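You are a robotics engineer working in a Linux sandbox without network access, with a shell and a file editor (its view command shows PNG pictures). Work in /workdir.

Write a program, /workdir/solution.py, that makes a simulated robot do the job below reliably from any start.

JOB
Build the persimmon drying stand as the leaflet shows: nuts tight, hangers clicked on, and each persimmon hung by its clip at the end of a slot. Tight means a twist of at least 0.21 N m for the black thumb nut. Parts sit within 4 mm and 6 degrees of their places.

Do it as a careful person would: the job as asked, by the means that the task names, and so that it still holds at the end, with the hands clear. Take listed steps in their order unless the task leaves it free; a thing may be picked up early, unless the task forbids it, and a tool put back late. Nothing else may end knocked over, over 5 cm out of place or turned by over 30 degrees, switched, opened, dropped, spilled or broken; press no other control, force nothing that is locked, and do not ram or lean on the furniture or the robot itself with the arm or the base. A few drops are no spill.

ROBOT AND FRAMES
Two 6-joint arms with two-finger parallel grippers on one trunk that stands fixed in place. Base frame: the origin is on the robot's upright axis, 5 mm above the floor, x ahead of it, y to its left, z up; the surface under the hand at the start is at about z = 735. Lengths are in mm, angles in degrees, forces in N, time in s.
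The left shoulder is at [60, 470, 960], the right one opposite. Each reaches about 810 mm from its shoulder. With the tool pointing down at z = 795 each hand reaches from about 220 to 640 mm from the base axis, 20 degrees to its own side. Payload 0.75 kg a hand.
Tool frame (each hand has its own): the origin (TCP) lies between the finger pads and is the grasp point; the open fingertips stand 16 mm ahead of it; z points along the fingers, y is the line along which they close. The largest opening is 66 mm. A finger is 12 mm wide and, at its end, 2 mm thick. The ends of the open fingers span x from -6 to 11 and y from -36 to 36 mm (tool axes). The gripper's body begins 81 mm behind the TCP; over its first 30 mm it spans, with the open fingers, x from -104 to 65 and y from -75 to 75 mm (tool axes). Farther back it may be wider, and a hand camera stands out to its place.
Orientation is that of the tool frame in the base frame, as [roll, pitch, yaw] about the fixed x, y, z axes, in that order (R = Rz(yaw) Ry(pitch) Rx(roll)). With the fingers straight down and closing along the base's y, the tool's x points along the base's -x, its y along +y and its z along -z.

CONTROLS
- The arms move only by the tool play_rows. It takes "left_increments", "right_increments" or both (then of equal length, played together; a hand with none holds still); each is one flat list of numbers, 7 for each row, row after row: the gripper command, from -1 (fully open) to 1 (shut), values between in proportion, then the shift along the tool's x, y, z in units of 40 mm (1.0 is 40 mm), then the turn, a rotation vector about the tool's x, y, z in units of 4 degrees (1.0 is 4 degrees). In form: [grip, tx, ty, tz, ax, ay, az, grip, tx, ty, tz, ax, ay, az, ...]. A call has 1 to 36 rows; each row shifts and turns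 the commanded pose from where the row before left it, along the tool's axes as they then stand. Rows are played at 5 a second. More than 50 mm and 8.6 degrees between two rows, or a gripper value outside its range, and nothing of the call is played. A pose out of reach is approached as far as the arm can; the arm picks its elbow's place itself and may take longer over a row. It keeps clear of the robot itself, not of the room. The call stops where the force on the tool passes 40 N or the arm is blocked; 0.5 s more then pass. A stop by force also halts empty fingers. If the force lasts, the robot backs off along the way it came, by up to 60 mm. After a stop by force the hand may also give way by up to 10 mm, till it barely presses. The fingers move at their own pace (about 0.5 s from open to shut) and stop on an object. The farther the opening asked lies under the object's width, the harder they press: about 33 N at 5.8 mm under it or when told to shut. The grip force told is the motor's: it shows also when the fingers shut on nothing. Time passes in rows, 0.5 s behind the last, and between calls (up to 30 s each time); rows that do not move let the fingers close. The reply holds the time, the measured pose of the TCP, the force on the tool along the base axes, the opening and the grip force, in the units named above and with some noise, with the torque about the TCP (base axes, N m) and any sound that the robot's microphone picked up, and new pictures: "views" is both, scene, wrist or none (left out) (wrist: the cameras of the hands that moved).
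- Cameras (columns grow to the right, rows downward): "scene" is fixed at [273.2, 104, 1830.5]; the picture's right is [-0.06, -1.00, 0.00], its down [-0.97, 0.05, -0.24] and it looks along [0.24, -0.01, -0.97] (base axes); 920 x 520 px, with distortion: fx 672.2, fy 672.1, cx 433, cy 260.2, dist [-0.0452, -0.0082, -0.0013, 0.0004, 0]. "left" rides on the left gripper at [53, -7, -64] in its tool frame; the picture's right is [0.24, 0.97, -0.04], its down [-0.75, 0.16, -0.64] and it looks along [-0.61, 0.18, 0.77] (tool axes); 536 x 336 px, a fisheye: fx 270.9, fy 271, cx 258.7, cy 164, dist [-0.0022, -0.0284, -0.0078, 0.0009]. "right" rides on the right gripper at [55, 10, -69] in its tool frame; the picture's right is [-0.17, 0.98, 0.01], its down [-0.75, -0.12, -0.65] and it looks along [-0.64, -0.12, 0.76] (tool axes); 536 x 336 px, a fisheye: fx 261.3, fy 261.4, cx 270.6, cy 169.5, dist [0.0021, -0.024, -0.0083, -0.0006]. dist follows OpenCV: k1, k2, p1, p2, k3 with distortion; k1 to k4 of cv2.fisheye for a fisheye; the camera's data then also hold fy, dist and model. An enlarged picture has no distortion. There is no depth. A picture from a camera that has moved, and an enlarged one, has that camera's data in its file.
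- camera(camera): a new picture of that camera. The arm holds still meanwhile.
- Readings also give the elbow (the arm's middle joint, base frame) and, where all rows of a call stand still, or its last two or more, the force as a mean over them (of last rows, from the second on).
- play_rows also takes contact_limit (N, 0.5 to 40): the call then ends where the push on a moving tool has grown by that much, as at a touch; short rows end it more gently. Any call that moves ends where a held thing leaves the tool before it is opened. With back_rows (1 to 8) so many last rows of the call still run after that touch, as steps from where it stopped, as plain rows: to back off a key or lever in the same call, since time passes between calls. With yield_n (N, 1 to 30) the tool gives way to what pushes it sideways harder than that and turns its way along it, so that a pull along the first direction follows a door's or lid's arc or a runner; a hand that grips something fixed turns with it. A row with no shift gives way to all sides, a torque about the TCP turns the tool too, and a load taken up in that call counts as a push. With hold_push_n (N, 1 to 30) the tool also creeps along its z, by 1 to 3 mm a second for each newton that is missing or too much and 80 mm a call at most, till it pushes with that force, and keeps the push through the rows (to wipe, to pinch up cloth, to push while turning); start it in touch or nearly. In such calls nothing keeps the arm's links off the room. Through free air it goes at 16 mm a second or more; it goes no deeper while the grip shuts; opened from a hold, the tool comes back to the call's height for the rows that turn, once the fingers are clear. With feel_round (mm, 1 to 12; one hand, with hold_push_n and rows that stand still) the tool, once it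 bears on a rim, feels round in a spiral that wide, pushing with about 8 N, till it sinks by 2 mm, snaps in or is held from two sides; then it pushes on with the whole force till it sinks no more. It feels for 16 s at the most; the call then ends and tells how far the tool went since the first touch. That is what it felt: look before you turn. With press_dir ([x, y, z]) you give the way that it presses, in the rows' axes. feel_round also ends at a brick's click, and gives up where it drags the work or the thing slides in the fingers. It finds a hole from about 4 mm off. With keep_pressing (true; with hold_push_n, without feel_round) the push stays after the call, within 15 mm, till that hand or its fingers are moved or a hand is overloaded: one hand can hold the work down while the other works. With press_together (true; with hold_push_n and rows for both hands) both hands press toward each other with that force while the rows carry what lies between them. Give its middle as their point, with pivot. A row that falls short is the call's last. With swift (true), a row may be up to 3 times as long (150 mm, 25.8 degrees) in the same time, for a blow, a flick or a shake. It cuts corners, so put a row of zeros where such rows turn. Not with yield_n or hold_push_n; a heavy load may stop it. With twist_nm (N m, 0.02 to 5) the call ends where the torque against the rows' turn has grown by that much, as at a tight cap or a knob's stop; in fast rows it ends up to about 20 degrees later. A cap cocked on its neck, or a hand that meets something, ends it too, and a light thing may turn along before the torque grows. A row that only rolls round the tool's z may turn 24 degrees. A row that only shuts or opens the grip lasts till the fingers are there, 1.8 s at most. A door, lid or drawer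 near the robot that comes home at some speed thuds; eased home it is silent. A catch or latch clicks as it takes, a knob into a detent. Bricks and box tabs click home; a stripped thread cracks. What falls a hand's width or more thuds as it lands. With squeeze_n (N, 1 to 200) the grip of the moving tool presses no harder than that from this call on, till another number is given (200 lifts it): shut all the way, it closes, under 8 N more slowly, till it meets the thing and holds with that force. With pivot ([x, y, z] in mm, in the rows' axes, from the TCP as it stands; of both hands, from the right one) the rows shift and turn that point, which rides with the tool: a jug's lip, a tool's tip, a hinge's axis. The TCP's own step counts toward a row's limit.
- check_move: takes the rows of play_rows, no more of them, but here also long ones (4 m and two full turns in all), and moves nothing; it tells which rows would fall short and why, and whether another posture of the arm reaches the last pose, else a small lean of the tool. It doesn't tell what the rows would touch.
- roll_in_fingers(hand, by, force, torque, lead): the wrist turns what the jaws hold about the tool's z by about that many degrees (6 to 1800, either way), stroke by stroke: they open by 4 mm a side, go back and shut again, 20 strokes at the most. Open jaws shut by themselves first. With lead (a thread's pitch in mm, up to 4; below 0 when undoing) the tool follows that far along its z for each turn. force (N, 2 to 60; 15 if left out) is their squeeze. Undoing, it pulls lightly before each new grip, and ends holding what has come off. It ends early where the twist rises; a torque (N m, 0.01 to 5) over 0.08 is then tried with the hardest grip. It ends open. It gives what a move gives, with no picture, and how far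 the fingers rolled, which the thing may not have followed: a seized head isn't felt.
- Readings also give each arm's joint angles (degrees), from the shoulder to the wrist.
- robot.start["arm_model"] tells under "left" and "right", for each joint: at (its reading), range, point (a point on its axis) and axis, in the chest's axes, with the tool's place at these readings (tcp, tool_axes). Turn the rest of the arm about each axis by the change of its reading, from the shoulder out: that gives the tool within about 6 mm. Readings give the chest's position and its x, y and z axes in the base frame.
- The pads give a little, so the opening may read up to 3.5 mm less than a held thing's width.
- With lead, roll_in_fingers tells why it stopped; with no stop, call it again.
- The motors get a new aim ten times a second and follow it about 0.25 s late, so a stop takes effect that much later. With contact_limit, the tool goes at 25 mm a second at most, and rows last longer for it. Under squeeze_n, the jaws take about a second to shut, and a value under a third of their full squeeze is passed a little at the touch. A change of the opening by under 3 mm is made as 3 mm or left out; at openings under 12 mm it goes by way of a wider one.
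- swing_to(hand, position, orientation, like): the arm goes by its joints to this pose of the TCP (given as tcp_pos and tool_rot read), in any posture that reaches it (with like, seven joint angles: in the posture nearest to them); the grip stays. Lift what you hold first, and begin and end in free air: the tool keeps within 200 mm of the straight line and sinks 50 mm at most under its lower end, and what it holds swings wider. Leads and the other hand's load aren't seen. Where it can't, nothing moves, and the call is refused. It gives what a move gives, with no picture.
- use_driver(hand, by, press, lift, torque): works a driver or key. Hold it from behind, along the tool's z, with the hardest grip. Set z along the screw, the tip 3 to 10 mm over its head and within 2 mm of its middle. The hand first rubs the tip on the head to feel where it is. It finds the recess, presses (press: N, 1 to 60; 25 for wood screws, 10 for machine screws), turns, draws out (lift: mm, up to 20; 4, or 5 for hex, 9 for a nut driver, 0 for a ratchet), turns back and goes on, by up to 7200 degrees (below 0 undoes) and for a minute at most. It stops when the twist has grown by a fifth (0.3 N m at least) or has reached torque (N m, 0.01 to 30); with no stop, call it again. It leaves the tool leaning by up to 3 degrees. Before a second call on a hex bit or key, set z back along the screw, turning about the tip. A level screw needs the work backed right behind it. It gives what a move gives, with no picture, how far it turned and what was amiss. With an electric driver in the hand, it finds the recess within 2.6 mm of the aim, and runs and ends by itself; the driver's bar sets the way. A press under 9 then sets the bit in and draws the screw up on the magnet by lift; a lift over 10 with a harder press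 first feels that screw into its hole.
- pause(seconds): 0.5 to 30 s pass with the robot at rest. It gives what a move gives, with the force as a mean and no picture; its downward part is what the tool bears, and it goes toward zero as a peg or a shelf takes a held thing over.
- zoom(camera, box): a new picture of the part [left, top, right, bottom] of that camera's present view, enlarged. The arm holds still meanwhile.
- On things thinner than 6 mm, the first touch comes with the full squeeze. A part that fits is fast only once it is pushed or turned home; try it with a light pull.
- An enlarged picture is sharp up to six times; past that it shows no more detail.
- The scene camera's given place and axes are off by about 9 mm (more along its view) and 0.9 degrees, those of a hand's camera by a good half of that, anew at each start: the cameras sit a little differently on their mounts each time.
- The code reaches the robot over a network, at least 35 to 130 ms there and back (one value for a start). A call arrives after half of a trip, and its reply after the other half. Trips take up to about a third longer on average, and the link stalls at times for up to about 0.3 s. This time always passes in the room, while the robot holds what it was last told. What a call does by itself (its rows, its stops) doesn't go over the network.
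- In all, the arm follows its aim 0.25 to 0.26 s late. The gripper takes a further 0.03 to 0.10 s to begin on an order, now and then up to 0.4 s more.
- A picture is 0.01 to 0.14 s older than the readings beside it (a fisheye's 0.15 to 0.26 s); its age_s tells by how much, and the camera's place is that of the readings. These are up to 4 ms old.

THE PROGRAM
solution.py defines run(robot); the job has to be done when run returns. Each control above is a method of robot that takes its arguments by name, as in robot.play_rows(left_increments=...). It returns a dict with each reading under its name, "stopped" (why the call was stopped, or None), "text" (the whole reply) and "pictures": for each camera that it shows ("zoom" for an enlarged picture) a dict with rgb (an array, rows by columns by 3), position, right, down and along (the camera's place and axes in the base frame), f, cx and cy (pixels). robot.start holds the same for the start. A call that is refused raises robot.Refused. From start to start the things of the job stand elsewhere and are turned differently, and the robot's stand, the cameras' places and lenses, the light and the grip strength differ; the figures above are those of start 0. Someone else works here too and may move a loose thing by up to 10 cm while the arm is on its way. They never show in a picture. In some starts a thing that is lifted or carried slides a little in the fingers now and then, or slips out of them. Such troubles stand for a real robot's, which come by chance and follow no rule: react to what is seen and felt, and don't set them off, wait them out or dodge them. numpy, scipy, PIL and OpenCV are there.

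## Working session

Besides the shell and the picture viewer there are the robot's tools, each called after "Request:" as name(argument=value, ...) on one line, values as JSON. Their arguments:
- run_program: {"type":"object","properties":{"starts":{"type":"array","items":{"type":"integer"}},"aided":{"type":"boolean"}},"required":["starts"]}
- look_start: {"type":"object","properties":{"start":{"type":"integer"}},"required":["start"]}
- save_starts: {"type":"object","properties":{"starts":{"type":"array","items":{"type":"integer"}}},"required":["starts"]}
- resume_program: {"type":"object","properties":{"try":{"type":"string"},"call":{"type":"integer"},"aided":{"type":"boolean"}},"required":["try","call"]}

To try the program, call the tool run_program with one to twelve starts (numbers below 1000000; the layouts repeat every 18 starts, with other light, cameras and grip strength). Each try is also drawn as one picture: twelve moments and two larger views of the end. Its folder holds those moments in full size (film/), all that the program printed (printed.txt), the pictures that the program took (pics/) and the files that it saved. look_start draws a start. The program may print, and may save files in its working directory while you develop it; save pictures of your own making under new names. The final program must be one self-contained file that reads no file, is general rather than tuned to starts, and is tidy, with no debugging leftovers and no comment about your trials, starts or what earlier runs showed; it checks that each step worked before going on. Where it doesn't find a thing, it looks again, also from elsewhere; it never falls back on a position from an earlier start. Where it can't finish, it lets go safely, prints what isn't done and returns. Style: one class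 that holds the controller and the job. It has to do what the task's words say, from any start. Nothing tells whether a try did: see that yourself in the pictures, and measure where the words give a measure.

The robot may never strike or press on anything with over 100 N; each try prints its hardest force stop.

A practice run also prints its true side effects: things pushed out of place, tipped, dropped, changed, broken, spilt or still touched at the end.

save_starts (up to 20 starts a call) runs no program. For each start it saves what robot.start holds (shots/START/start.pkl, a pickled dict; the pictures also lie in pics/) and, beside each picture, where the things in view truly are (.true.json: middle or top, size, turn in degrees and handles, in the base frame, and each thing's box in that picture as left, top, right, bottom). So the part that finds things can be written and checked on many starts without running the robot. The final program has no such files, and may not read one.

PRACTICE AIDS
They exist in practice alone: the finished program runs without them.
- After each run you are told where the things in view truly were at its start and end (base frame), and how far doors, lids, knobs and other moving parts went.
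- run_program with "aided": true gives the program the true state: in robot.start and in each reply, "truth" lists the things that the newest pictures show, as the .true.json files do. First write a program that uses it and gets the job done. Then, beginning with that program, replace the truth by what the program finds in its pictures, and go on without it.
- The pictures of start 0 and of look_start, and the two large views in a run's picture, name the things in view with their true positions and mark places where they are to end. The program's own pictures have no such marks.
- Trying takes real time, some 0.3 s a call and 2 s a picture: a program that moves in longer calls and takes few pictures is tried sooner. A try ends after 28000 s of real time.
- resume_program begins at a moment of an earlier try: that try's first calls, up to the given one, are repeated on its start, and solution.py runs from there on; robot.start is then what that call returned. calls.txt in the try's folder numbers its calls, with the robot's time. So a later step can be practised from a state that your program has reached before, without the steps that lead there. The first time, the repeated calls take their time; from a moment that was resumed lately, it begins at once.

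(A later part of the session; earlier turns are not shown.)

```bash
cd /workdir && sed -n 22,48p src/50_seeing.py; cat src/60_moving.py
```

```text
    def measure(self, names, picture, root, within, shrink):
        """Yields the marks of each body: how the whitened state moves them, the edges near them and their weights."""
        joints, scenery = picture['joints'], self.scenery(picture)
        camera, sway = self.where(picture['camera'], joints), self.twists(picture['camera'], joints)
        for name in names:
            for solids, T in self.bodies([name], picture):
                marks = outline(picture, solids, inverse(camera) @ T, scenery, most=100 + 200 // len(names))
                points, count = marks['points'], len(marks['points'])
                if count < 12:
                    continue
                depth, density = points[:, 2:], picture['f'] / points[:, 2]
                slope = np.column_stack([marks['across'], -(marks['across'] * points[:, :2] / depth).sum(1)])
                slope, points = density[:, None] * slope @ camera[:3, :3].T, carry(camera, points)
                slopes = np.hstack([slope, np.cross(points, slope)]) @ (self.twists(name, joints) - sway)
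                slopes[:, 0] = (slope * (points - T[:3, 3])).sum(1) / self.scale * (name not in SIDE)
                slopes = slopes @ root
                faceted = (marks['sides'] == ORANGE).any(1) & (marks['sides'] != WHITE).all(1)
                noise = np.maximum(0.7, (0.2 if name in SIDE else 0.35 + 0.45 * faceted) * density)
                span = np.percentile(np.minimum(3 * np.linalg.norm(slopes, axis=1), within * density), 80)
                span = max(min(span, 130) * shrink, 4 * np.median(noise))
                where, strength = edges_near(picture, marks, span)
                yield dict(slopes=slopes, where=where, strength=strength, weight=np.full(count, min(0.3, 25 / count)),
                           wide=np.maximum(span / 3, noise), narrow=np.maximum(span / 12 * (shrink > 0), noise),
                           border=marks['sides'][:, 0] != marks['sides'][:, 1])

    def fit(self, names, pictures, within=80.0, least=0.5, head_start=0.0):
    # ---- moving

    def opening(self, hand):
        return self.reply[hand + '_opening']

    def note(self, reply):
        self.reply = reply
        self.clicked |= any(sound in str(reply.get('heard')) for sound in ('snap', 'click'))
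        self.joints = {hand: backward(hand, read_pose(reply, hand)) for hand in SIDE}

    def play(self, aims, swiftest=8.3, **options):
        """Commands a list of joint angles for each given hand, one for each row."""
        paths = {hand: [forward(hand, self.aim[hand])] for hand in aims}
        for row in zip(*aims.values()):
            steps = [(path, path[-1], forward(hand, q)) for (hand, path), q in zip(paths.items(), row)]
            count = 1 + int(max(max(np.divide(gap(A, B), (48, swiftest))) for _, A, B in steps))
            for path, A, B in steps:
                path += [blend(A, B, (i + 1) / count) for i in range(count)]
        rows = {hand: [[self.jaws[hand], *D[:3, 3] / 40, *turn_of(D) / 4] for D in np.linalg.solve(path[:-1], path[1:])]
                for hand, path in paths.items()}
        for first in range(0, max(map(len, rows.values())), 36):
            self.note(self.robot.play_rows(**options, **{hand + '_increments': np.ravel(rows[hand][first:first + 36]).tolist()
                                                         for hand in aims}))
            if self.reply['stopped']:
                self.aim.update({hand: self.joints[hand] for hand in aims})
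                raise RuntimeError(f"the arm was stopped: {self.reply['stopped']}")
        self.aim.update({hand: aims[hand][-1] for hand in aims})

    def anchor(self, hand):
        """Rows count from the last command; this makes it a known one, at which the arm rests."""
        aim = self.joints[hand] + self.slack[hand].mean(0) * burden(hand, self.joints[hand])
        T = forward(hand, aim)
        orientation = Rotation.from_matrix(T[:3, :3]).as_euler('xyz', degrees=True).tolist()
        with suppress(self.robot.Refused):
            self.note(self.robot.swing_to(hand=hand, position=T[:3, 3].tolist(), orientation=orientation,
                                          like=self.reply[hand + '_joint angles']))
            self.aim[hand] = aim

    def lag(self, hand, q):
        return np.choose(self.sense[hand], self.slack[hand]) * burden(hand, q)

    def learn(self, hand, moved):
        """Notes how far the joints that have just moved freely stay behind their command."""
        q = self.joints[hand]
        error = (self.aim[hand] - q - self.lag(hand, q)) / burden(hand, q)
        self.slack[hand][self.sense[hand], range(6)] += moved * np.clip(error, -1, 1) * [0.1, 0.35, 0.15, 0.05, 0.05, 0.05]

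    def lead(self, hand, path):
        """Commands that take the joints along a path in spite of their friction."""
        turns = np.asarray(path) - self.joints[hand]
        first = turns[(np.abs(turns) > STIR).argmax(0), range(6)]
        self.sense[hand] = np.where(np.abs(first) > STIR, first > 0, self.sense[hand])
        q = self.joints[hand]
        aims = [q + self.lag(hand, q)]
        for following in path:
            moving = (np.abs(following - q) > STIR) | ((following > q) == self.sense[hand])
            self.sense[hand], q = np.where(moving, following > q, self.sense[hand]), np.where(moving, following, q)
            aims.append(q + self.lag(hand, q))
        return aims

    def swing(self, hand, stations, pace=34.0):
        """Goes by the joints through stations, starting and ending softly, and comes to rest."""
        stations = np.array([self.joints[hand], *stations])
        fine = np.concatenate([stations[:1]] + [np.linspace(a, b, 2 + int(np.abs(b - a).max() / 4))[1:]
                                                for a, b in zip(stations, stations[1:])])
        poses = [forward(hand, q) for q in fine]
        rows = np.cumsum([0] + [max(np.divide(gap(A, B), (pace, pace / 5.5))) + 1e-6 for A, B in zip(poses, poses[1:])])
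        count = int(rows[-1]) + 4
        speed = np.minimum(np.minimum(np.arange(count) + 0.5, count - 0.5 - np.arange(count)) / 3, 1)
        progress = np.cumsum(speed) / speed.sum() * rows[-1]
        aims = self.lead(hand, np.column_stack([np.interp(progress, rows, angles) for angles in fine.T]))
        self.play({hand: aims + aims[-1:] * 2})
        self.learn(hand, np.abs(aims[-1] - aims[-4]) > 3 * STIR)

    def parking(self, hand):
        return backward(hand, pose((150, 260 * SIDE[hand], TABLE_HEIGHT + 290), tool_axes(-65 * SIDE[hand])))

    def glide(self, hand, T, pace=14.0):
        """Goes straight to a pose."""
        stations = [self.angles(hand, blend(self.where(hand), T, t)) for t in (0.25, 0.5, 0.75, 1)]
        self.swing(hand, np.clip(stations, *STOPS), pace)

    def miss(self, hand, T, keys):
        """How far points that ride with the hand are from where a pose of the hand would put them."""
        return carry(T, keys) - carry(self.where(hand), keys)

    def nudge(self, hand, T, keys):
        """One small step toward a pose, caring most for some points of the tool and sparing the sticky shoulder."""
        q, care = self.joints[hand], np.array([1, 1, 0.6]) / np.sqrt(len(keys))
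        slopes = [jacobian(hand, q, point) for point in carry(forward(hand, q), keys)]
        rows = [care[:, None] * J[:3] for J in slopes] + [0.5 * slopes[0][3:]]
        errors = [*(care * self.miss(hand, T, keys)), 0.5 * turn_of(T @ inverse(self.where(hand))), np.zeros(6)]
        for reluctance in (0.5, 50):
            damping = np.diag([0.3, reluctance, 0.3, 0.1, 0.1, 0.1])
            step = 0.85 * np.linalg.lstsq(np.vstack(rows + [damping]), np.concatenate(errors), rcond=None)[0]
            if (step[1] > 0) == self.sense[hand][1] or abs(step[1]) > 0.35:
                break
        lag = self.lag(hand, q)
        self.sense[hand] = np.where(np.abs(step) > STIR, step > 0, self.sense[hand])
        self.play({hand: [self.aim[hand] + step + REVERSAL * (self.lag(hand, q) - lag)]})
        self.learn(hand, (self.joints[hand] - q) * (2 * self.sense[hand] - 1) > STIR)

    def settle(self, hand, T, keys=(PAD,), tolerance=1.0):
        for _ in range(8):
            if np.linalg.norm(self.miss(hand, T, keys), axis=1).max() < tolerance:
                return
            self.nudge(hand, T, keys)

    def creep(self, hand, T, keys, back=UP, tolerance=0.7):
        """Comes to a pose from one side in small steps, starting over from a little way back till it arrives in line."""
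        for attempt in range(30):
            miss = self.miss(hand, T, keys)
            left = -(miss @ back).mean()
            if left < 0.8 and np.linalg.norm(np.cross(miss, back), axis=1).max() < tolerance * (1 + attempt / 20):
                return
            self.nudge(hand, shifted(T, (5 if left < -0.8 else left - np.clip(left / 2, 0.5, 4)) * back), keys)

    def push(self, hand, T, most, wiggle=0.0, least=0.0, deepest=4.0):
        """Sinks to a pose, pressing harder while it is held up, with a force between least and most at the end.

        Gives how far above the pose it stops.
        """
        self.sense[hand] = (self.angles(hand, shifted(T, -UP)) > self.angles(hand, T)).astype(int)
        lag = np.where([0, 1, 1, 0, 1, 0], self.lag(hand, self.joints[hand]), self.slack[hand].mean(0))
        self.clicked = False
        force, step, left = 0.0, 2.5, self.where(hand)[2, 3] - T[2, 3]
        for _ in range(40):
            height, q = left, self.angles(hand, shifted(T, max(left - step, min(left - 1.5, -1)) * UP))
            shakes = [turn(a * UP) @ X * wiggle for a in range(0, 360, 60) if wiggle and force > 4 and left > 2]
            self.play({hand: [q + lag + give(hand, q, shake - force * UP) for shake in (*shakes, 0)]})
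            left = self.where(hand)[2, 3] - T[2, 3]
            stalled = height - left < 0.5
            if left < -deepest or self.clicked or stalled and force >= (least if left < 1.5 else most):
                break
            force = min(force + 3, most) if stalled else max(force - 2 * max(height - left - step, 0), 0)
            step = np.clip(1.5 * (height - left), 2, 5)
        self.play({hand: [self.joints[hand] + lag]})
        return left

    def roll(self, hand, angle, pace=15.0):
        """Turns the wrist alone. Gives the twist with which the tool then bears on what it holds."""
        aims = self.aim[hand] + np.outer(np.linspace(0, angle, int(abs(angle) / pace) + 2)[1:], np.eye(6)[5])
        self.sense[hand][5] = angle > 0
        self.play({hand: aims}, swiftest=24)
        return self.reply[hand + '_wrist_torque'][2]

    def set_jaws(self, hand, opening, squeeze=200):
        self.jaws[hand] = float(np.clip(1 - opening / 33, -1, 1))
        self.play({hand: [self.aim[hand]] * 3}, squeeze_n=squeeze)

    def load(self, hand):
        return next((name for name in self.known() if self.parent[name] == hand), None)

    def obstacles(self, without=(), hand=None):
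        """The solids in a hand's way: the robot's plinth, the parts and the other hand."""
        bodies = [PLINTH, *self.bodies([name for name in self.known() if name not in without])]
        return bodies + (self.bodies([OTHER[hand]]) + [(PALM + BRACKET, self.where(OTHER[hand]))] if hand else [])

    def room(self, obstacles, points, far=30.0):
        return min(distance(obstacles, points, far), points[:, 2].min() - self.where('table')[2, 3])

    def raised(self, hand, q, height):
        """The posture with the hand at least that high over the table, drawn in if the arm is too short."""
        T = forward(hand, q)
        T[2, 3] = max(T[2, 3], TABLE_HEIGHT + height)
        wrist = T[:3, 3] - LINKS[4, 0] * T[:3, 2] - SHOULDER[hand]
        T[:2, 3] -= max(np.linalg.norm(wrist[:2]) - np.sqrt(598**2 - wrist[2]**2), 0) * unit(wrist[:2])
        return np.clip(backward(hand, T), *LIMITS)

    def travel(self, hand, goal):
        """Goes to a posture on the lowest of some arched ways that keeps clear of everything, with its load level."""
        load, start = self.load(hand), self.joints[hand]
        points, obstacles = hull_of(self.opening(hand)), self.obstacles([load], hand)
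        if load:
            points = np.concatenate([points, carry(self.sized(self.local[load]), SKINS[kind_of(load)])])

        def room_at(q):
            return self.room(obstacles, carry(self.where(hand, {hand: q}), points))

        ends = [(forward(hand, q), room_at(q)) for q in (start, goal)]
        lowest = 150 * (gap(ends[0][0], ends[1][0])[0] > 80)
        best, chosen = -np.inf, None
        for first, second in sorted(product((lowest, 210, 280, 340), repeat=2), key=sum):
            stations = [start, self.raised(hand, start, first), self.raised(hand, goal, second), goal]
            way = [q for a, b in zip(stations, stations[1:]) for q in np.linspace(a, b, 2 + int(np.abs(b - a).max() / 2.5))[1:]]
            if load:
                way = [levelled(hand, q, up) for q, up in zip(way, np.linspace(*(T[2, :3] for T, _ in ends), len(way)))]
            spare = np.inf
            for q in way:
                wanted = min(25, *(room - 1 + 0.15 * gap(forward(hand, q), T)[0] for T, room in ends))
                spare = min(spare, room_at(q) - wanted)
                if spare < best:
                    break
            if spare > best:
                best, chosen = spare, way
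            if best > 0:
                break
        self.swing(hand, chosen, 26.0 if load else 36.0)

    def park(self, hand):
        if gap(forward(hand, self.joints[hand]), forward(hand, self.parking(hand)))[0] > 25:
            self.travel(hand, self.parking(hand))
```

```bash
cd /workdir && cat src/70_handling.py
```

```text
    # ---- handling parts

    def look(self, names, cameras, focus=None, margin=8.0):
        """Takes pictures of the first part, or of some points, and fits all the parts. Gives those that fit.

        Where the first one doesn't, the other cameras are asked too.
        """
        focus = self.point(names[0], SKINS[kind_of(names[0])]) if focus is None else focus
        pictures, seen = [], False
        for group in (cameras, [camera for camera in (*SIDE, 'scene') if camera not in cameras]):
            if group and not seen:
                pictures += [picture for camera in group for picture in self.snap(camera, focus, margin)]
                seen = bool(self.follow(names[0], pictures))
        return names[:seen] + [name for name in names[1:] if self.follow(name, pictures)]

    def watch(self, hand, points, berth=45.0, slant=75.0):
        """Takes a hand to where its camera sees some points between its open fingers, at about that slant, if it can."""
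        points = np.atleast_2d(points)
        target, eye = points.mean(0), self.local[hand + ' camera'][:3, 3]
        obstacles, hull, options = [BACKDROP, *self.obstacles((), hand)], hull_of(66), []
        for skew, lean, reach in product(range(-150, 151, 15), (-30, -15, 0, 15, 25, 35), (200, 240, 280, 330, 400)):
            R = tool_axes(heading_of(target - SHOULDER[hand]) + skew, lean)
            T = pose(target - R @ (eye - reach * unit(eye)), R)
            cost = strain(self.angles(hand, T)) + abs(lean + 40 - slant) / 25 + (skew / 150)**4
            options.append((cost + abs(reach - 1.3 * np.ptp(points, axis=0).max()) / 200, len(options), T))
        best, chosen = np.inf, None
        for cost, _, T in sorted(options):
            if cost < best and self.room(obstacles, carry(T, hull), berth) >= berth:
                camera = carry(T, eye)
                hits = cast([(solids, shifted(S, -camera)) for solids, S in obstacles], unit(points - camera))[0]
                cost += 10 * np.mean(hits < np.linalg.norm(points - camera, axis=1) - 20)
                if cost < best:
                    best, chosen = cost, T
        if chosen is not None:
            self.set_jaws(hand, 66)
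            self.travel(hand, self.angles(hand, chosen))
        return chosen is not None

    def effort(self, hand, tools, shift):
        """How awkward it is for a hand to take poses, to back out of them and to shift them; endless under the table."""
        lowest = (tools[..., 2, :3] @ HAND_CORNERS.T).min(-1) + tools[..., 2, 3]
        total = sum(strain(self.angles(hand, T)) for T in (tools, tools @ BACK_OFF, shifted(tools, shift)))
        return np.where(lowest > self.where('table')[2, 3] + 0.6, total, np.inf)

    def ways(self, kind, place):
        return grips(kind, round(self.scale, 2), tuple(-place[2, :3].round(1)))

    def plan(self, name, goals, entry, handicaps=None):
        """The best hand, grip, width and last tool pose that take a part to a goal by way of a shift from it, or None.

        Goals with handicaps are stopovers to choose from; a goal without is final and needs a proper grip.
        """
        kind, place, options = kind_of(name), self.where(name), []
        holder = self.parent[name] if self.parent[name] in SIDE else None
        if holder:
            tools, widths, costs = inverse(self.local[name])[None], [self.opening(holder)], np.zeros(1)
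        else:
            tools, widths, costs = self.ways(kind, place)
        if handicaps is None:
            costs, handicaps = np.where([self.is_proper(kind, tool) for tool in tools], costs, np.inf), np.zeros(1)
        starts, goals = place @ tools, np.reshape(goals, (-1, 1, 4, 4)) @ twins(kind)
        for hand in [holder] if holder else SIDE:
            first = costs if holder else costs + 0.3 * self.effort(hand, starts, LIFT)
            choices = np.flatnonzero(np.isfinite(handicaps)), np.arange(goals.shape[1]), np.flatnonzero(np.isfinite(first))
            sizes = [len(choice) for choice in choices]
            if min(sizes):
                sample = self.random.choice(np.prod(sizes), min(np.prod(sizes), 40000), replace=False)
                i, twin, j = (choice[index] for choice, index in zip(choices, np.unravel_index(sample, sizes)))
                ends = goals[i, twin] @ tools[j]
                roll = self.angles(hand, ends)[:, 5] - self.angles(hand, starts)[j, 5]
                total = first[j] + 0.7 * self.effort(hand, ends, entry) + handicaps[i]
                total += (roll / (150 if kind == 'persimmon' else 300))**4
                options += [(total[k], hand, j[k], ends[k]) for k in np.flatnonzero(np.isfinite(total))]
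        obstacles, best, chosen, tries = self.obstacles([name]), np.inf, None, 0

        def crowding(T, j):
            room = self.room(obstacles, carry(T, hull_of(min(widths[j] + GAPE, 66))))
            return np.inf if room < 0.5 else 3 / (room + 1)

        at_start = {0: 0} if holder else {}
        for total, hand, j, end in sorted(options, key=lambda option: option[0]):
            if total > best - 0.8 or tries > 1500:
                break
            if j not in at_start:
                at_start[j] = crowding(starts[j], j)
            total += at_start[j]
            if total < best:
                total, tries = total + crowding(end, j), tries + 1
            if total < best:
                best, chosen = total, (hand, tools[j], widths[j], end)
        return chosen

    def is_proper(self, kind, grip):
        """A nut has to lie on the axis of the wrist that turns it; hangers go by their knobs, persimmons by their clips."""
        x, y, z = carry(grip, PAD * UP) / self.scale
        if kind == 'nut':
            return tilt_of(grip) > 176.5 and np.hypot(x, y) < 2.2 and 5.5 < z < 14
        return z > {'hanger': PLATE_TOP, 'persimmon': HEAD_LOW}.get(kind, -np.inf)

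    def grasp(self, name, hand, grip, width):
        """Closes a hand on a part."""
        self.park(OTHER[hand])
        self.set_jaws(hand, width + GAPE)
        self.travel(hand, self.angles(hand, self.where(name) @ grip @ BACK_OFF))
        self.doubt(name, 1.5 * ON_TABLE)
        if not self.look([name], [hand]):
            self.forget(name)
            raise RuntimeError(f'the {name} is not where it was')
        T = self.where(name) @ grip
        if gap(self.where(hand), T @ BACK_OFF)[0] > 8:
            self.glide(hand, T @ BACK_OFF)
        self.glide(hand, T @ pose(-5 * UP))
        self.settle(hand, T)
        self.set_jaws(hand, 0, (CLIP_SQUEEZE if width < 30 else FRUIT_SQUEEZE) if kind_of(name) == 'persimmon' else 200)
        if not -5 < self.opening(hand) - width < 3:
            self.let_go(hand, width)
            self.forget(name)
            raise RuntimeError(f'the fingers did not close on the {name}')
        held = inverse(self.where(hand)) @ self.where(name)
        held[1, 3] -= (held @ grip)[1, 3]
        self.put(name, hand, held, 1.0)
        self.fumbles = 0

    def check_load(self, hand, *others):
        """Sees how the part sits in the hand, and where other parts in the same view are."""
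        name = self.load(hand)
        self.doubt(name, IN_HAND)
        if self.opening(hand) < 6 or name not in self.look([name, *others], [hand]):
            raise RuntimeError(f'the {name} has slipped')

    def find_load(self, hand):
        """Looks for a part that may have swung far round or slid far down in the fingers. Tells if it was found."""
        name, pad, rated = self.load(hand), carry(self.where(hand), PAD), []
        around = pad + 70 * np.vstack([np.eye(3), -np.eye(3)])
        self.watch(OTHER[hand], pad - 15 * UP, 90.0)
        pictures = [picture for camera in (*SIDE, 'scene') for picture in self.snap(camera, around)]
        memory = self.remember()
        slips = [pose(PAD, turn(angle * Y)) @ pose(-PAD) for angle in sorted(range(-100, 101, 20), key=abs)]
        for slip in slips + [pose(-fall * self.where(hand)[2, :3]) for fall in (12, 24, 36, 48)]:
            self.put(name, hand, slip @ self.local[name], 1.0)
            self.doubt(name, SLIP)
            rated.append((self.fit([name], pictures), -len(rated), self.remember()))
            self.recall(memory)
        self.recall(max(rated)[-1])
        return max(rated)[0] > 0

    def let_go(self, hand, width):
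        self.set_jaws(hand, width + GAPE)
        self.glide(hand, self.where(hand) @ BACK_OFF)

    def release(self, hand, parent, *others):
        """Leaves the held part where it is, as a piece of its parent, and sees that it stays there."""
        name = self.load(hand)
        self.put(name, parent, inverse(self.where(parent)) @ self.where(name), 1.8)
        self.way_out[hand] = 60 * UP
        self.let_go(hand, self.opening(hand))
        self.doubt('sole', ON_TABLE)
        if name not in self.look([name, *others], [*SIDE, 'scene']):
            self.forget(name)
            raise RuntimeError(f'the {name} has not stayed where it was put')

    def nearest(self, name, goal):
        """Of the poses at a goal that look alike, the one nearest to a part's own."""
        off = yaw_of(inverse(goal) @ self.where(name))
        return goal @ flat_pose(0, 0, 0, off - wrap(off, PERIOD[kind_of(name)]))

    def tool_for(self, hand, goal):
        """The pose of the hand that puts its part at a goal."""
        name = self.load(hand)
        return self.nearest(name, goal) @ inverse(self.local[name])

    def carry_over(self, name, plan, entry):
        """Picks a part up and takes it to the way into its goal, unless it shifts in the fingers. Tells if it got there."""
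        hand, grip, width, end = plan
        if self.load(hand) != name:
            self.grasp(name, hand, grip, width)
            self.glide(hand, shifted(self.where(hand), LIFT), 8.0)
            self.check_load(hand)
            if np.greater(gap(self.local[name] @ grip @ pose(PAD), pose(PAD)), (6, 8)).any():
                return False
        self.park(OTHER[hand])
        self.travel(hand, np.clip(self.angles(hand, shifted(end @ inverse(self.local[name] @ grip), entry)), *STOPS))
        return True

    def set_down(self, name, choices, parent='table'):
        """Moves a part to the best of some places, given in batches with their handicaps."""
        places, handicaps = map(np.concatenate, zip(*choices))
        while plan := self.plan(name, places, LIFT, handicaps):
            if self.carry_over(name, plan, LIFT):
                hand, grip, _, end = plan
                self.check_load(hand)
                T = self.tool_for(hand, end @ inverse(grip))
                if gap(T, end)[1] < 10:
                    self.glide(hand, shifted(T, 6.5 * UP))
                    self.settle(hand, shifted(T, 0.5 * UP), tolerance=1.3)
                    self.release(hand, parent)
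                    return
        raise RuntimeError(f'the {name} cannot be moved')

    def lay_on_sole(self, name, point):
        self.set_down(name, [([self.seat('sole', *point)], [0])], 'sole')

    def spots(self, name, roll=0, reserved=()):
        """Free places on the table for a part that is rolled by that much, and handicaps for crowded and far ones."""
        kind, attitude = kind_of(name), self.resting(kind_of(name), roll)
        grid = product(range(260, 630, 24), range(-504, 505, 24), range(0, 360 if roll else PERIOD[kind], 36))
        places = self.where('table') @ np.array([flat_pose(x, y, 0, yaw) for x, y, yaw in grid]) @ attitude
        taken = [self.point(other, SKINS[kind_of(other)]) for other in self.known() if other != name]
        rim = self.scale * some_of(SKINS[kind], 80) @ places[:, :2, :3].transpose(0, 2, 1) + places[:, None, :2, 3]
        room = KDTree(np.vstack([*taken, *reserved, FENCE])[:, :2]).query(rim, distance_upper_bound=80)[0].min(1)
        way = np.linalg.norm(places[:, :2, 3] - self.where(name)[:2, 3], axis=1)
        return places[room > 16], (60 / (room + 1) + way / 200 + roll / 15)[room > 16]

    def bring_nearer(self, name, goal, entry):
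        """Sets a part down where a hand can take it on to a goal, or at least turn it farther toward upright."""
        kind, found, tilt = kind_of(name), [], 90 if kind_of(name) == 'post' else tilt_of(self.where(name))
        for roll in (roll for roll in RESTS[kind] if roll < tilt + 50):
            places, handicaps = self.spots(name, roll)
            if len(places):
                tools, _, costs = self.ways(kind, places[0])
                proper, tilts = np.array([(self.is_proper(kind, tool), tilt_of(tool)) for tool in tools]).T
                detour = np.linalg.norm(places[:, :2, 3] - goal[:2, 3], axis=1) / 60
                onward, regrip = 60 + detour, costs + np.where(tilts > 125, 16, 32 + 20 * ramp(tilts, 45, 30))
                for hand in SIDE:
                    last = np.where(proper, 0.7 * self.effort(hand, goal @ twins(kind)[:, None] @ tools, entry).min(0), np.inf)
                    for j in {*some_of(np.flatnonzero(np.isfinite(last)), 50), *some_of(np.arange(len(tools)), 70)}:
                        rest = 1.5 * self.effort(hand, places @ tools[j], LIFT) + np.minimum(last[j], regrip[j] + detour)
                        onward = np.minimum(onward, rest)
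                found.append((places, handicaps + onward))
        self.set_down(name, found)

    def within_reach(self, kind, goal, entry, spoken_for=()):
        """A loose part of a kind, and the plan that takes it to a goal. One that is held or has fallen comes first."""
        for _ in range(4):
            loose = [name for name in self.known(kind) if name not in (*self.fitted.values(), *spoken_for)]
            loose.sort(key=lambda name: (self.parent[name] not in SIDE, gap(self.where(name), goal)[0]))
            loose = [name for name in loose if self.parent[name] in SIDE or tilt_of(self.where(name)) > 15][:1] or loose
            if not loose:
                raise RuntimeError(f'no {kind} is to be seen')
            for name in loose:
                if plan := self.plan(name, goal, entry):
                    return name, plan
            self.bring_nearer(loose[0], goal, entry)
        raise RuntimeError(f'no {kind} can be brought to its place')

    def fetch(self, step, entry):
        """Brings a loose part to the place of a step, shifted by entry. Gives the part and the hand that holds it."""
        while True:
            name, plan = self.within_reach(step[0], self.place(*step), entry)
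            if self.carry_over(name, plan, entry):
                return name, plan[0]
```

```bash
cd /workdir && cat src/80_job.py src/85_steps.py src/90_run.py
```

```text
    # ---- the steps of the job

    def seat(self, name, x=0.0, y=0.0, z=0.0, yaw=0.0):
        """The pose at a point of a part's nominal shape."""
        return self.where(name) @ flat_pose(*self.scale * np.array([x, y, z]), yaw)

    def place(self, kind, index=0, end=0):
        """Where the leaflet wants the part of a step."""
        if kind == 'post':
            return self.seat('sole', index * SPAN, 0, SOLE_TOP)
        if kind == 'beam':
            right, left = (self.point(self.fitted['post', side], STUD_TOP * UP) for side in (-1, 1))
            return flat_pose(*(left + right) / 2 - self.scale * STUD * UP, heading_of(left - right))
        if kind == 'nut':
            return self.seat(self.fitted['post', index], z=POST_TOP + BEAM_TOP)
        if kind == 'hanger':
            return self.seat('beam', index * PITCH, 0, NOTCH_FLOOR - PLATE_LOW, 90)
        return self.seat(self.fitted['hanger', index], end * (SLOT_END + STEM), 0, PLATE_TOP - HEAD_LOW)

    def confirm(self, step, name):
        """Counts a step as done if its part is seen to sit in its place."""
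        key = pose(KEYS[step[0]][0])
        shift, angle = gap(self.where(name) @ key, self.nearest(name, self.place(*step)) @ key)
        angle = tilt_of(self.where(name)) if step[0] == 'persimmon' else angle
        if shift > 2.8 or angle > 5:
            raise RuntimeError(f'the {name} is {shift:.1f} mm and {angle:.0f} degrees off its place')
        self.fitted[step] = name

    def face(self, name, yaw):
        """Of the two ways round that look alike, takes a part to lie the one nearer to this yaw."""
        if abs(wrap(yaw_of(self.where(name)) - yaw)) > 90:
            self.put(name, self.parent[name], self.local[name] @ flat_pose(0, 0, 0, 180), 0.5 * ON_TABLE + 0.1)

    def towing_way(self):
        """Poses of the sole on its way to where both arms reach it, clear of the block that holds the posts."""
        start, block, ways = self.where('sole'), self.bodies(self.known('block')), []
        for y, bend in product((0, 15, 30), (1, 1.5, 2.2)):
            end = self.where('table') @ flat_pose(HOME[0], y, 0, 90)
            shares = [(1 - (1 - t)**bend, t**bend) for t in np.linspace(0, 1, 40)]
            way = [shifted(blend(start, end, a), (b - a) * (end[1, 3] - start[1, 3]) * Y) for a, b in shares]
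            ways.append((min(distance(block, carry(self.sized(T), SKINS['sole']), 20) for T in way[2:]), -len(ways), way))
        return max(ways)[2]

    def towing_poses(self, hand, way):
        """Poses of a hand whose shut fingers stay in the socket on its side while the sole goes a way."""
        options, obstacles, hull = [], self.obstacles(['sole']), hull_of(0)
        for roll, skew, extra in product(range(-90, 91, 30), range(-45, 46, 15), (-6, 0, 8, 16)):
            poses = []
            for T in way:
                mouth = carry(self.sized(T), (SIDE[hand] * SPAN, 0, SOLE_TOP))
                out = mouth - SHOULDER[hand]
                lean = np.interp(np.linalg.norm(out[:2]), (520, 670, 760), (extra, 31 + extra, 60))
                axes = tool_axes(heading_of(out) + skew, lean) @ turn(roll * UP)
                poses.append(pose(mouth, axes) @ pose((-2.5, 0, 12 * np.cos(RAD * lean) - TIP)))
            room = min(self.room(obstacles, carry(T, hull)) for T in (poses[0], poses[0] @ BACK_OFF))
            room = min(room, *(self.room(self.obstacles(['sole', 'beam']), carry(T, hull)) for T in poses[4::4]))
            cost = strain(self.angles(hand, np.array(poses))).max() + abs(roll) / 90 + abs(skew) / 40 + extra / 8
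            options.append((cost - min(room, 12) / 2, len(options), np.array(poses)))
        return min(options)[2]

    def clear_way(self, way):
        """Sets aside what lies in the sole's way. The beam rides on the sole, clear of the hand that has to reach farther."""
        left, right = (np.linalg.norm(self.point('sole', (side * SPAN, 0, 0)) - SHOULDER[hand]) for hand, side in SIDE.items())
        berth = np.array([np.clip((right - left) / 1.5, -32, 32), 67, SOLE_TOP])
        swept = [carry(self.sized(T), np.vstack([SKINS['sole'], SKINS['beam'] + berth])) for T in way]
        course = KDTree(np.vstack(swept[2:])[:, :2])
        for name in self.known()[::-1]:
            room = course.query(self.point(name, some_of(SKINS[kind_of(name)], 200))[:, :2], distance_upper_bound=14)[0].min()
            if self.parent[name] != 'table' or kind_of(name) in ('sole', 'block', 'post') or room > 14:
                continue
            if name == 'beam':
                self.lay_on_sole(name, berth)
            else:
                self.set_down(name, [self.spots(name, 0, swept)])

    def haul(self, poses):
        """Leads both hands through poses against the sole's drag, pressing a hand down that rises. Tells if they stay in."""
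        paths = {hand: self.lead(hand, self.angles(hand, poses[hand]))[1:] for hand in SIDE}
        pulls = {hand: DRAG * unit(np.gradient(poses[hand][:, :3, 3] * (X + Y), axis=0)) for hand in SIDE}
        press, top = {hand: 2 + 7 * ramp(tilt_of(poses[hand][0]), 165, 145) for hand in SIDE}, self.point('sole', SOLE_TOP * UP)[2]
        for rows in np.split(np.arange(len(paths['left'])), range(1, len(paths['left']), 3)):
            self.play({hand: [path[i] + give(hand, path[i], pulls[hand][i] - press[hand] * UP) for i in rows]
                       for hand, path in paths.items()})
            for hand in SIDE:
                press[hand] = np.clip(press[hand] - 0.6 * (self.miss(hand, poses[hand][rows[-1]], PAD)[2] + 1), 0, 16)
                if carry(self.where(hand), FINGERTIP)[2] > top:
                    return False
        return True

    def tow(self):
        """Draws the sole toward the robot with a hand in each socket."""
        self.clear_way(self.towing_way())
        for hand in SIDE:
            self.set_jaws(hand, 0)
            self.travel(hand, self.angles(hand, self.towing_poses(hand, self.towing_way())[0] @ pose(-75 * UP)))
        self.doubt('sole', 1.5 * ON_TABLE)
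        if not self.look(['sole'], [*SIDE, 'scene']):
            raise RuntimeError('the sole is not where it was')
        way = self.towing_way()
        poses = {hand: self.towing_poses(hand, way) for hand in SIDE}
        for hand in SIDE:
            self.glide(hand, poses[hand][0] @ pose(-16 * UP))
            self.settle(hand, poses[hand][0] @ pose(-14 * UP), tolerance=1.5)
            self.glide(hand, poses[hand][0], 6.0)
        hooked = self.haul(poses)
        left, right = (carry(self.where(hand), FINGERTIP) for hand in SIDE)
        self.put('sole', 'table', flat_pose(*(left + right)[:2] / 2, 0, heading_of(left - right)), [8, 6, 0.2, 0.1, 0.1, 3])
        self.play({hand: [self.joints[hand]] * 2 for hand in SIDE})
        for hand in SIDE:
            self.glide(hand, shifted(self.where(hand), 70 * UP))
        if self.parent['beam'] == 'sole':
            slide = BEAM_SLIDE * (way[0] - self.where('sole'))[:3, 3]
            self.put('beam', 'sole', inverse(self.where('sole')) @ shifted(self.where('beam'), slide), [6, 9, 0.3, 0.1, 0.1, 3])
        if len(self.look(['sole', 'beam'], [*SIDE, 'scene'])) < 2 or not hooked:
            raise RuntimeError('the sole or the beam did not follow the fingers')

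    def lay_out(self):
        """A nut has to be turned from straight above, which an arm can only do near by: brings sole and nuts there."""
        self.face('sole', 90)
        if np.greater(gap(self.where('sole'), self.towing_way()[-1]), (30, 6)).any():
            self.tow()
        posts = [(SHAPES['post'], self.sized(self.place('post', side))) for side in (-1, 1)]
        if distance(posts, self.point('beam', SKINS['beam'])) < 7:
            self.lay_on_sole('beam', (0, 60, SOLE_TOP))
        nuts = []
        for side in (-1, 1):
            goal = self.seat('sole', side * SPAN, 0, SOLE_TOP + POST_TOP + BEAM_TOP)
            nuts.append(self.within_reach('nut', goal, 30 * UP, nuts)[0])
        self.fitted['sole',] = 'sole'

    def line_up(self, hand, step, height, *others):
        """Brings the held part to a height over its place by sight of it and of others. Gives the hand's last pose."""
        name, keys = self.load(hand), KEYS[step[0]]
        self.doubt('sole', ON_TABLE)
        self.check_load(hand, *others)
        self.glide(hand, shifted(self.tool_for(hand, self.place(*step)), (height + 7) * UP))
        self.doubt(name, 0.3 * IN_HAND)
        seen = [part for key in keys
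                for part in self.look([name, *others], [hand, OTHER[hand]], self.point(name, key) - np.outer((0, 20), UP), 25)]
        if not set(seen) & set(others):
            raise RuntimeError(f'the place for the {name} is not to be seen')
        T = self.tool_for(hand, self.place(*step))
        self.creep(hand, shifted(T, height * UP), carry(self.sized(self.local[name]), keys))
        return T

    def set_post(self, side):
        step, depth = ('post', side), self.scale * TENON
        name, hand = self.fetch(step, (depth + 20) * UP)
        self.watch(OTHER[hand], carry(self.place(*step), list(product((-11, 11), (-11, 11), [0]))), 60.0, slant=60.0)
        if self.push(hand, self.line_up(hand, step, depth + 1.5, 'sole'), 21, wiggle=2.5, least=12) > 3:
            raise RuntimeError(f'the {name} does not go into its socket')
        self.release(hand, 'sole', 'sole')
        self.confirm(step, name)

    def mount_beam(self):
        step, depth, posts = ('beam',), self.scale * STUD, self.known('post')
        name, hand = self.fetch(step, (depth + 22) * UP)
        self.watch(OTHER[hand], self.point(self.fitted['post', -SIDE[hand]], STUD_TOP * UP))
        if self.push(hand, self.line_up(hand, step, depth + 1.5, *posts, 'sole'), 18, wiggle=2.0, least=9) > 3:
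            raise RuntimeError('the beam does not go over the studs')
        self.release(hand, 'sole', 'sole', *posts)
        self.face(name, 90)
        self.confirm(step, name)

    def nut_height(self, side, name):
        """Looks how far a nut stands over the beam."""
        post = self.fitted['post', side]
        self.doubt(name, [0.2, 0.2, 1, 0.3, 0.3, 3])
        self.doubt('sole', ON_TABLE)
        if name not in self.look([name, post, 'beam'], SIDE, self.point(name, (0, 0, 0)), 30):
            raise RuntimeError(f'the {name} is not on its stud')
        return (inverse(self.seat('beam', z=BEAM_TOP)) @ self.where(name))[2, 3]

    def start_nut(self, side):
        step, depth, post = ('nut', side), self.scale * (STUD - BEAM_TOP), self.fitted['post', side]
        name, hand = self.fetch(step, (depth + 20) * UP)
        self.roll(hand, -36 * ((self.joints[hand][5] + STROKE / 2) // 36))
        self.watch(OTHER[hand], self.point(post, STUD_TOP * UP), 85.0)
        T = self.line_up(hand, step, depth + 1.5, post, 'beam')
        if not self.is_proper('nut', inverse(self.local[name])):
            raise RuntimeError(f'the {name} is askew in the fingers')
        self.push(hand, shifted(T, (depth - 3) * UP), 3)
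        press = give(hand, self.joints[hand], -4 * UP)
        self.play({hand: [self.aim[hand] + press]})
        before = self.nut_height(side, name)
        self.roll(hand, STROKE / 2 - self.joints[hand][5], 8.0)
        self.play({hand: [self.aim[hand] - 1.5 * press]})
        if before - self.nut_height(side, name) < 0.4:
            raise RuntimeError(f'the {name} has not caught the thread')
        self.put(name, post, inverse(self.where(post)) @ self.where(name), 0.5)
        self.fitted[step] = name

    def tighten_nut(self, side):
        name, hand = self.fitted['nut', side], 'left' if side > 0 else 'right'
        tools = [tool for tool, _, cost in zip(*self.ways('nut', np.eye(4))) if not cost]
        for _ in range(12):
            self.set_jaws(hand, 45)
            T = min((self.where(name) @ tool for tool in tools), key=lambda T: (self.angles(hand, T)[5] + 166) % 360)
            grip = inverse(self.where(name)) @ T
            if gap(self.where(hand), T)[0] > 10:
                self.travel(hand, self.angles(hand, T @ BACK_OFF))
                self.watch(OTHER[hand], self.point(name, (0, 0, 0)), 85.0)
                self.glide(hand, T)
            self.roll(hand, self.angles(hand, T)[5] - self.joints[hand][5], 23.0)
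            self.roll(hand, 0)
            free = 360 / LEAD * (self.nut_height(side, name) - 1.5)
            self.settle(hand, self.where(name) @ grip, [(0, -15, PAD[2]), (0, 15, PAD[2])], 0.9)
            self.set_jaws(hand, 0)
            held = inverse(self.where(hand)) @ self.where(name)
            twist = self.roll(hand, np.clip(free, 0, STROKE / 2 - self.joints[hand][5]))
            while twist < TIGHT and self.joints[hand][5] < STROKE / 2 - 8:
                twist = self.roll(hand, np.clip((TIGHT + 0.05 - twist) / 0.03, 2, 12))
                if twist > TIGHT:
                    twist = np.mean([twist] + [self.roll(hand, 0) for _ in range(3)])
            self.local[name] = self.local[name] @ flat_pose(0, 0, 0, yaw_of(inverse(self.where(name)) @ self.where(hand) @ held))
            if twist >= TIGHT:
                self.let_go(hand, self.opening(hand))
                if self.nut_height(side, name) > 1.5:
                    raise RuntimeError(f'the {name} has jammed')
                self.fitted['twist', side] = name
                return
        raise RuntimeError(f'the {name} does not get tight')

    def click_hanger(self, notch):
        step, depth = ('hanger', notch), self.scale * (PLATE_LOW + BEAM_TOP - NOTCH_FLOOR)
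        name, hand = self.fetch(step, (depth + 20) * UP)
        self.watch(OTHER[hand], carry(self.place(*step), PLATE_LOW * UP))
        self.push(hand, self.line_up(hand, step, depth, 'beam'), 27, wiggle=2.0, least=27, deepest=6)
        if not self.clicked:
            raise RuntimeError(f'the {name} has not clicked')
        self.release(hand, 'beam', 'beam')
        self.face(name, 0)
        self.confirm(step, name)

    def hang_persimmon(self, notch, end):
        step, hanger = ('persimmon', notch, end), self.fitted['hanger', notch]
        out = end * self.where(hanger)[:3, 0]
        entry = self.scale * (68 * out + 30 * UP)
        name, (hand, grip, width, _) = self.within_reach('persimmon', self.place(*step), entry)
        if self.load(hand) != name and gap(self.where(name), self.place(*step))[0] < 25:
            self.grasp(name, hand, grip, width)
            stations = [(-1.8, 1.5)]
        else:
            name, hand = self.fetch(step, entry)
            stations = [(40, 5), (24, 5), (6, 4), (-0.8, 1.5)]
        self.way_out[hand] = 45 * out
        self.watch(OTHER[hand], self.point(hanger, [(end * x, 0, PLATE_TOP) for x in (SLOT_END, HANGER_END)]), 90.0)
        for way, height in stations:
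            self.doubt('sole', 0.5 * ON_TABLE)
            self.doubt(name, IN_HAND)
            focus = np.vstack([self.point(name, SKINS['persimmon']), self.point(hanger, (0, 0, PLATE_TOP))])
            if len(self.look([name, hanger], SIDE, focus, 15)) < 2 and way > 30:
                raise RuntimeError(f'the {name} or its slot is not to be seen')
            T = shifted(self.tool_for(hand, self.place(*step)), way * out + height * UP)
            if way > 30:
                self.glide(hand, T)
            else:
                self.creep(hand, T, carry(self.sized(self.local[name]), KEYS['persimmon']), out, 1.5)
        self.release(hand, hanger, hanger)
        self.confirm(step, name)

    def inspect(self):
        """Looks at the persimmons once more; one that has left its place counts as not hung."""
        for hand in SIDE:
            self.park(hand)
        for step in (step for step in STEPS if step[0] == 'persimmon'):
            name = self.fitted.pop(step)
            self.doubt('sole', ON_TABLE)
            self.doubt(name, [3, 0.3, 0.3, 1, 1, 1])
            if name not in self.look([self.parent[name], name], ['scene'], margin=40):
                self.forget(name)
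                raise RuntimeError(f'the {name} no longer hangs in its slot')
            self.confirm(step, name)
        self.fitted['inspection',] = None

    def withdraw(self, hand):
        """Takes a hand out of the work, with the loose part that it may hold."""
        self.anchor(hand)
        name, gripping = self.load(hand), self.jaws[hand] > 0.99 and self.opening(hand) > 6
        if name and not gripping:
            self.forget(name)
        if gripping and not name:
            self.set_jaws(hand, self.opening(hand) + GAPE)
        way, self.way_out[hand] = self.way_out[hand], 60 * UP
        if self.where(hand)[2, 3] < TABLE_HEIGHT + 230:
            self.glide(hand, shifted(self.where(hand), way if self.load(hand) else 60 * UP), 8.0)

    def put_aside(self, name):
        choices = [self.spots(name, roll) for roll in {0, *RESTS[kind_of(name)]}]
        self.set_down(name, [(shifted(places, fall * UP), handicaps + fall) for places, handicaps in choices for fall in (0, 12)])

    def recover(self):
        """Gets the hands clear and the parts known again. A part that a hand cannot get right is set down."""
        self.fumbles += 1
        for hand in SIDE:
            self.withdraw(hand)
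        for hand in SIDE:
            if self.load(hand) and (not self.find_load(hand) or self.fumbles > 3):
                self.put_aside(self.load(hand))
        self.refresh()

    def attempt(self, action, *arguments):
        """Tells if an action went through, and prints why if it didn't."""
        try:
            action(*arguments)
        except (RuntimeError, LookupError, ValueError, self.robot.Refused) as trouble:
            print(f'{action.__name__}: {trouble}')
            return False
        return True

    def pending(self):
        return [step for step in STEPS if step not in self.fitted]

    def build(self):
        """Takes the steps in their order, and leaves the hands empty and clear."""
        actions = dict(survey=self.survey, sole=self.lay_out, post=self.set_post, beam=self.mount_beam,
                       nut=self.start_nut, twist=self.tighten_nut, hanger=self.click_hanger,
                       persimmon=self.hang_persimmon, inspection=self.inspect)
        failures = []
        while self.pending() and failures.count(step := self.pending()[0]) < PATIENCE:
            if not self.attempt(actions[step[0]], *step[1:]):
                failures.append(step)
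                while not self.attempt(self.recover) and failures.count(step) < PATIENCE:
                    failures.append(step)
        for hand in SIDE:
            if self.load(hand):
                self.attempt(self.put_aside, self.load(hand))
            self.attempt(self.park, hand)
        for step in self.pending():
            print('Not done:', *step)


def run(robot):
    StandBuilder(robot).build()
```

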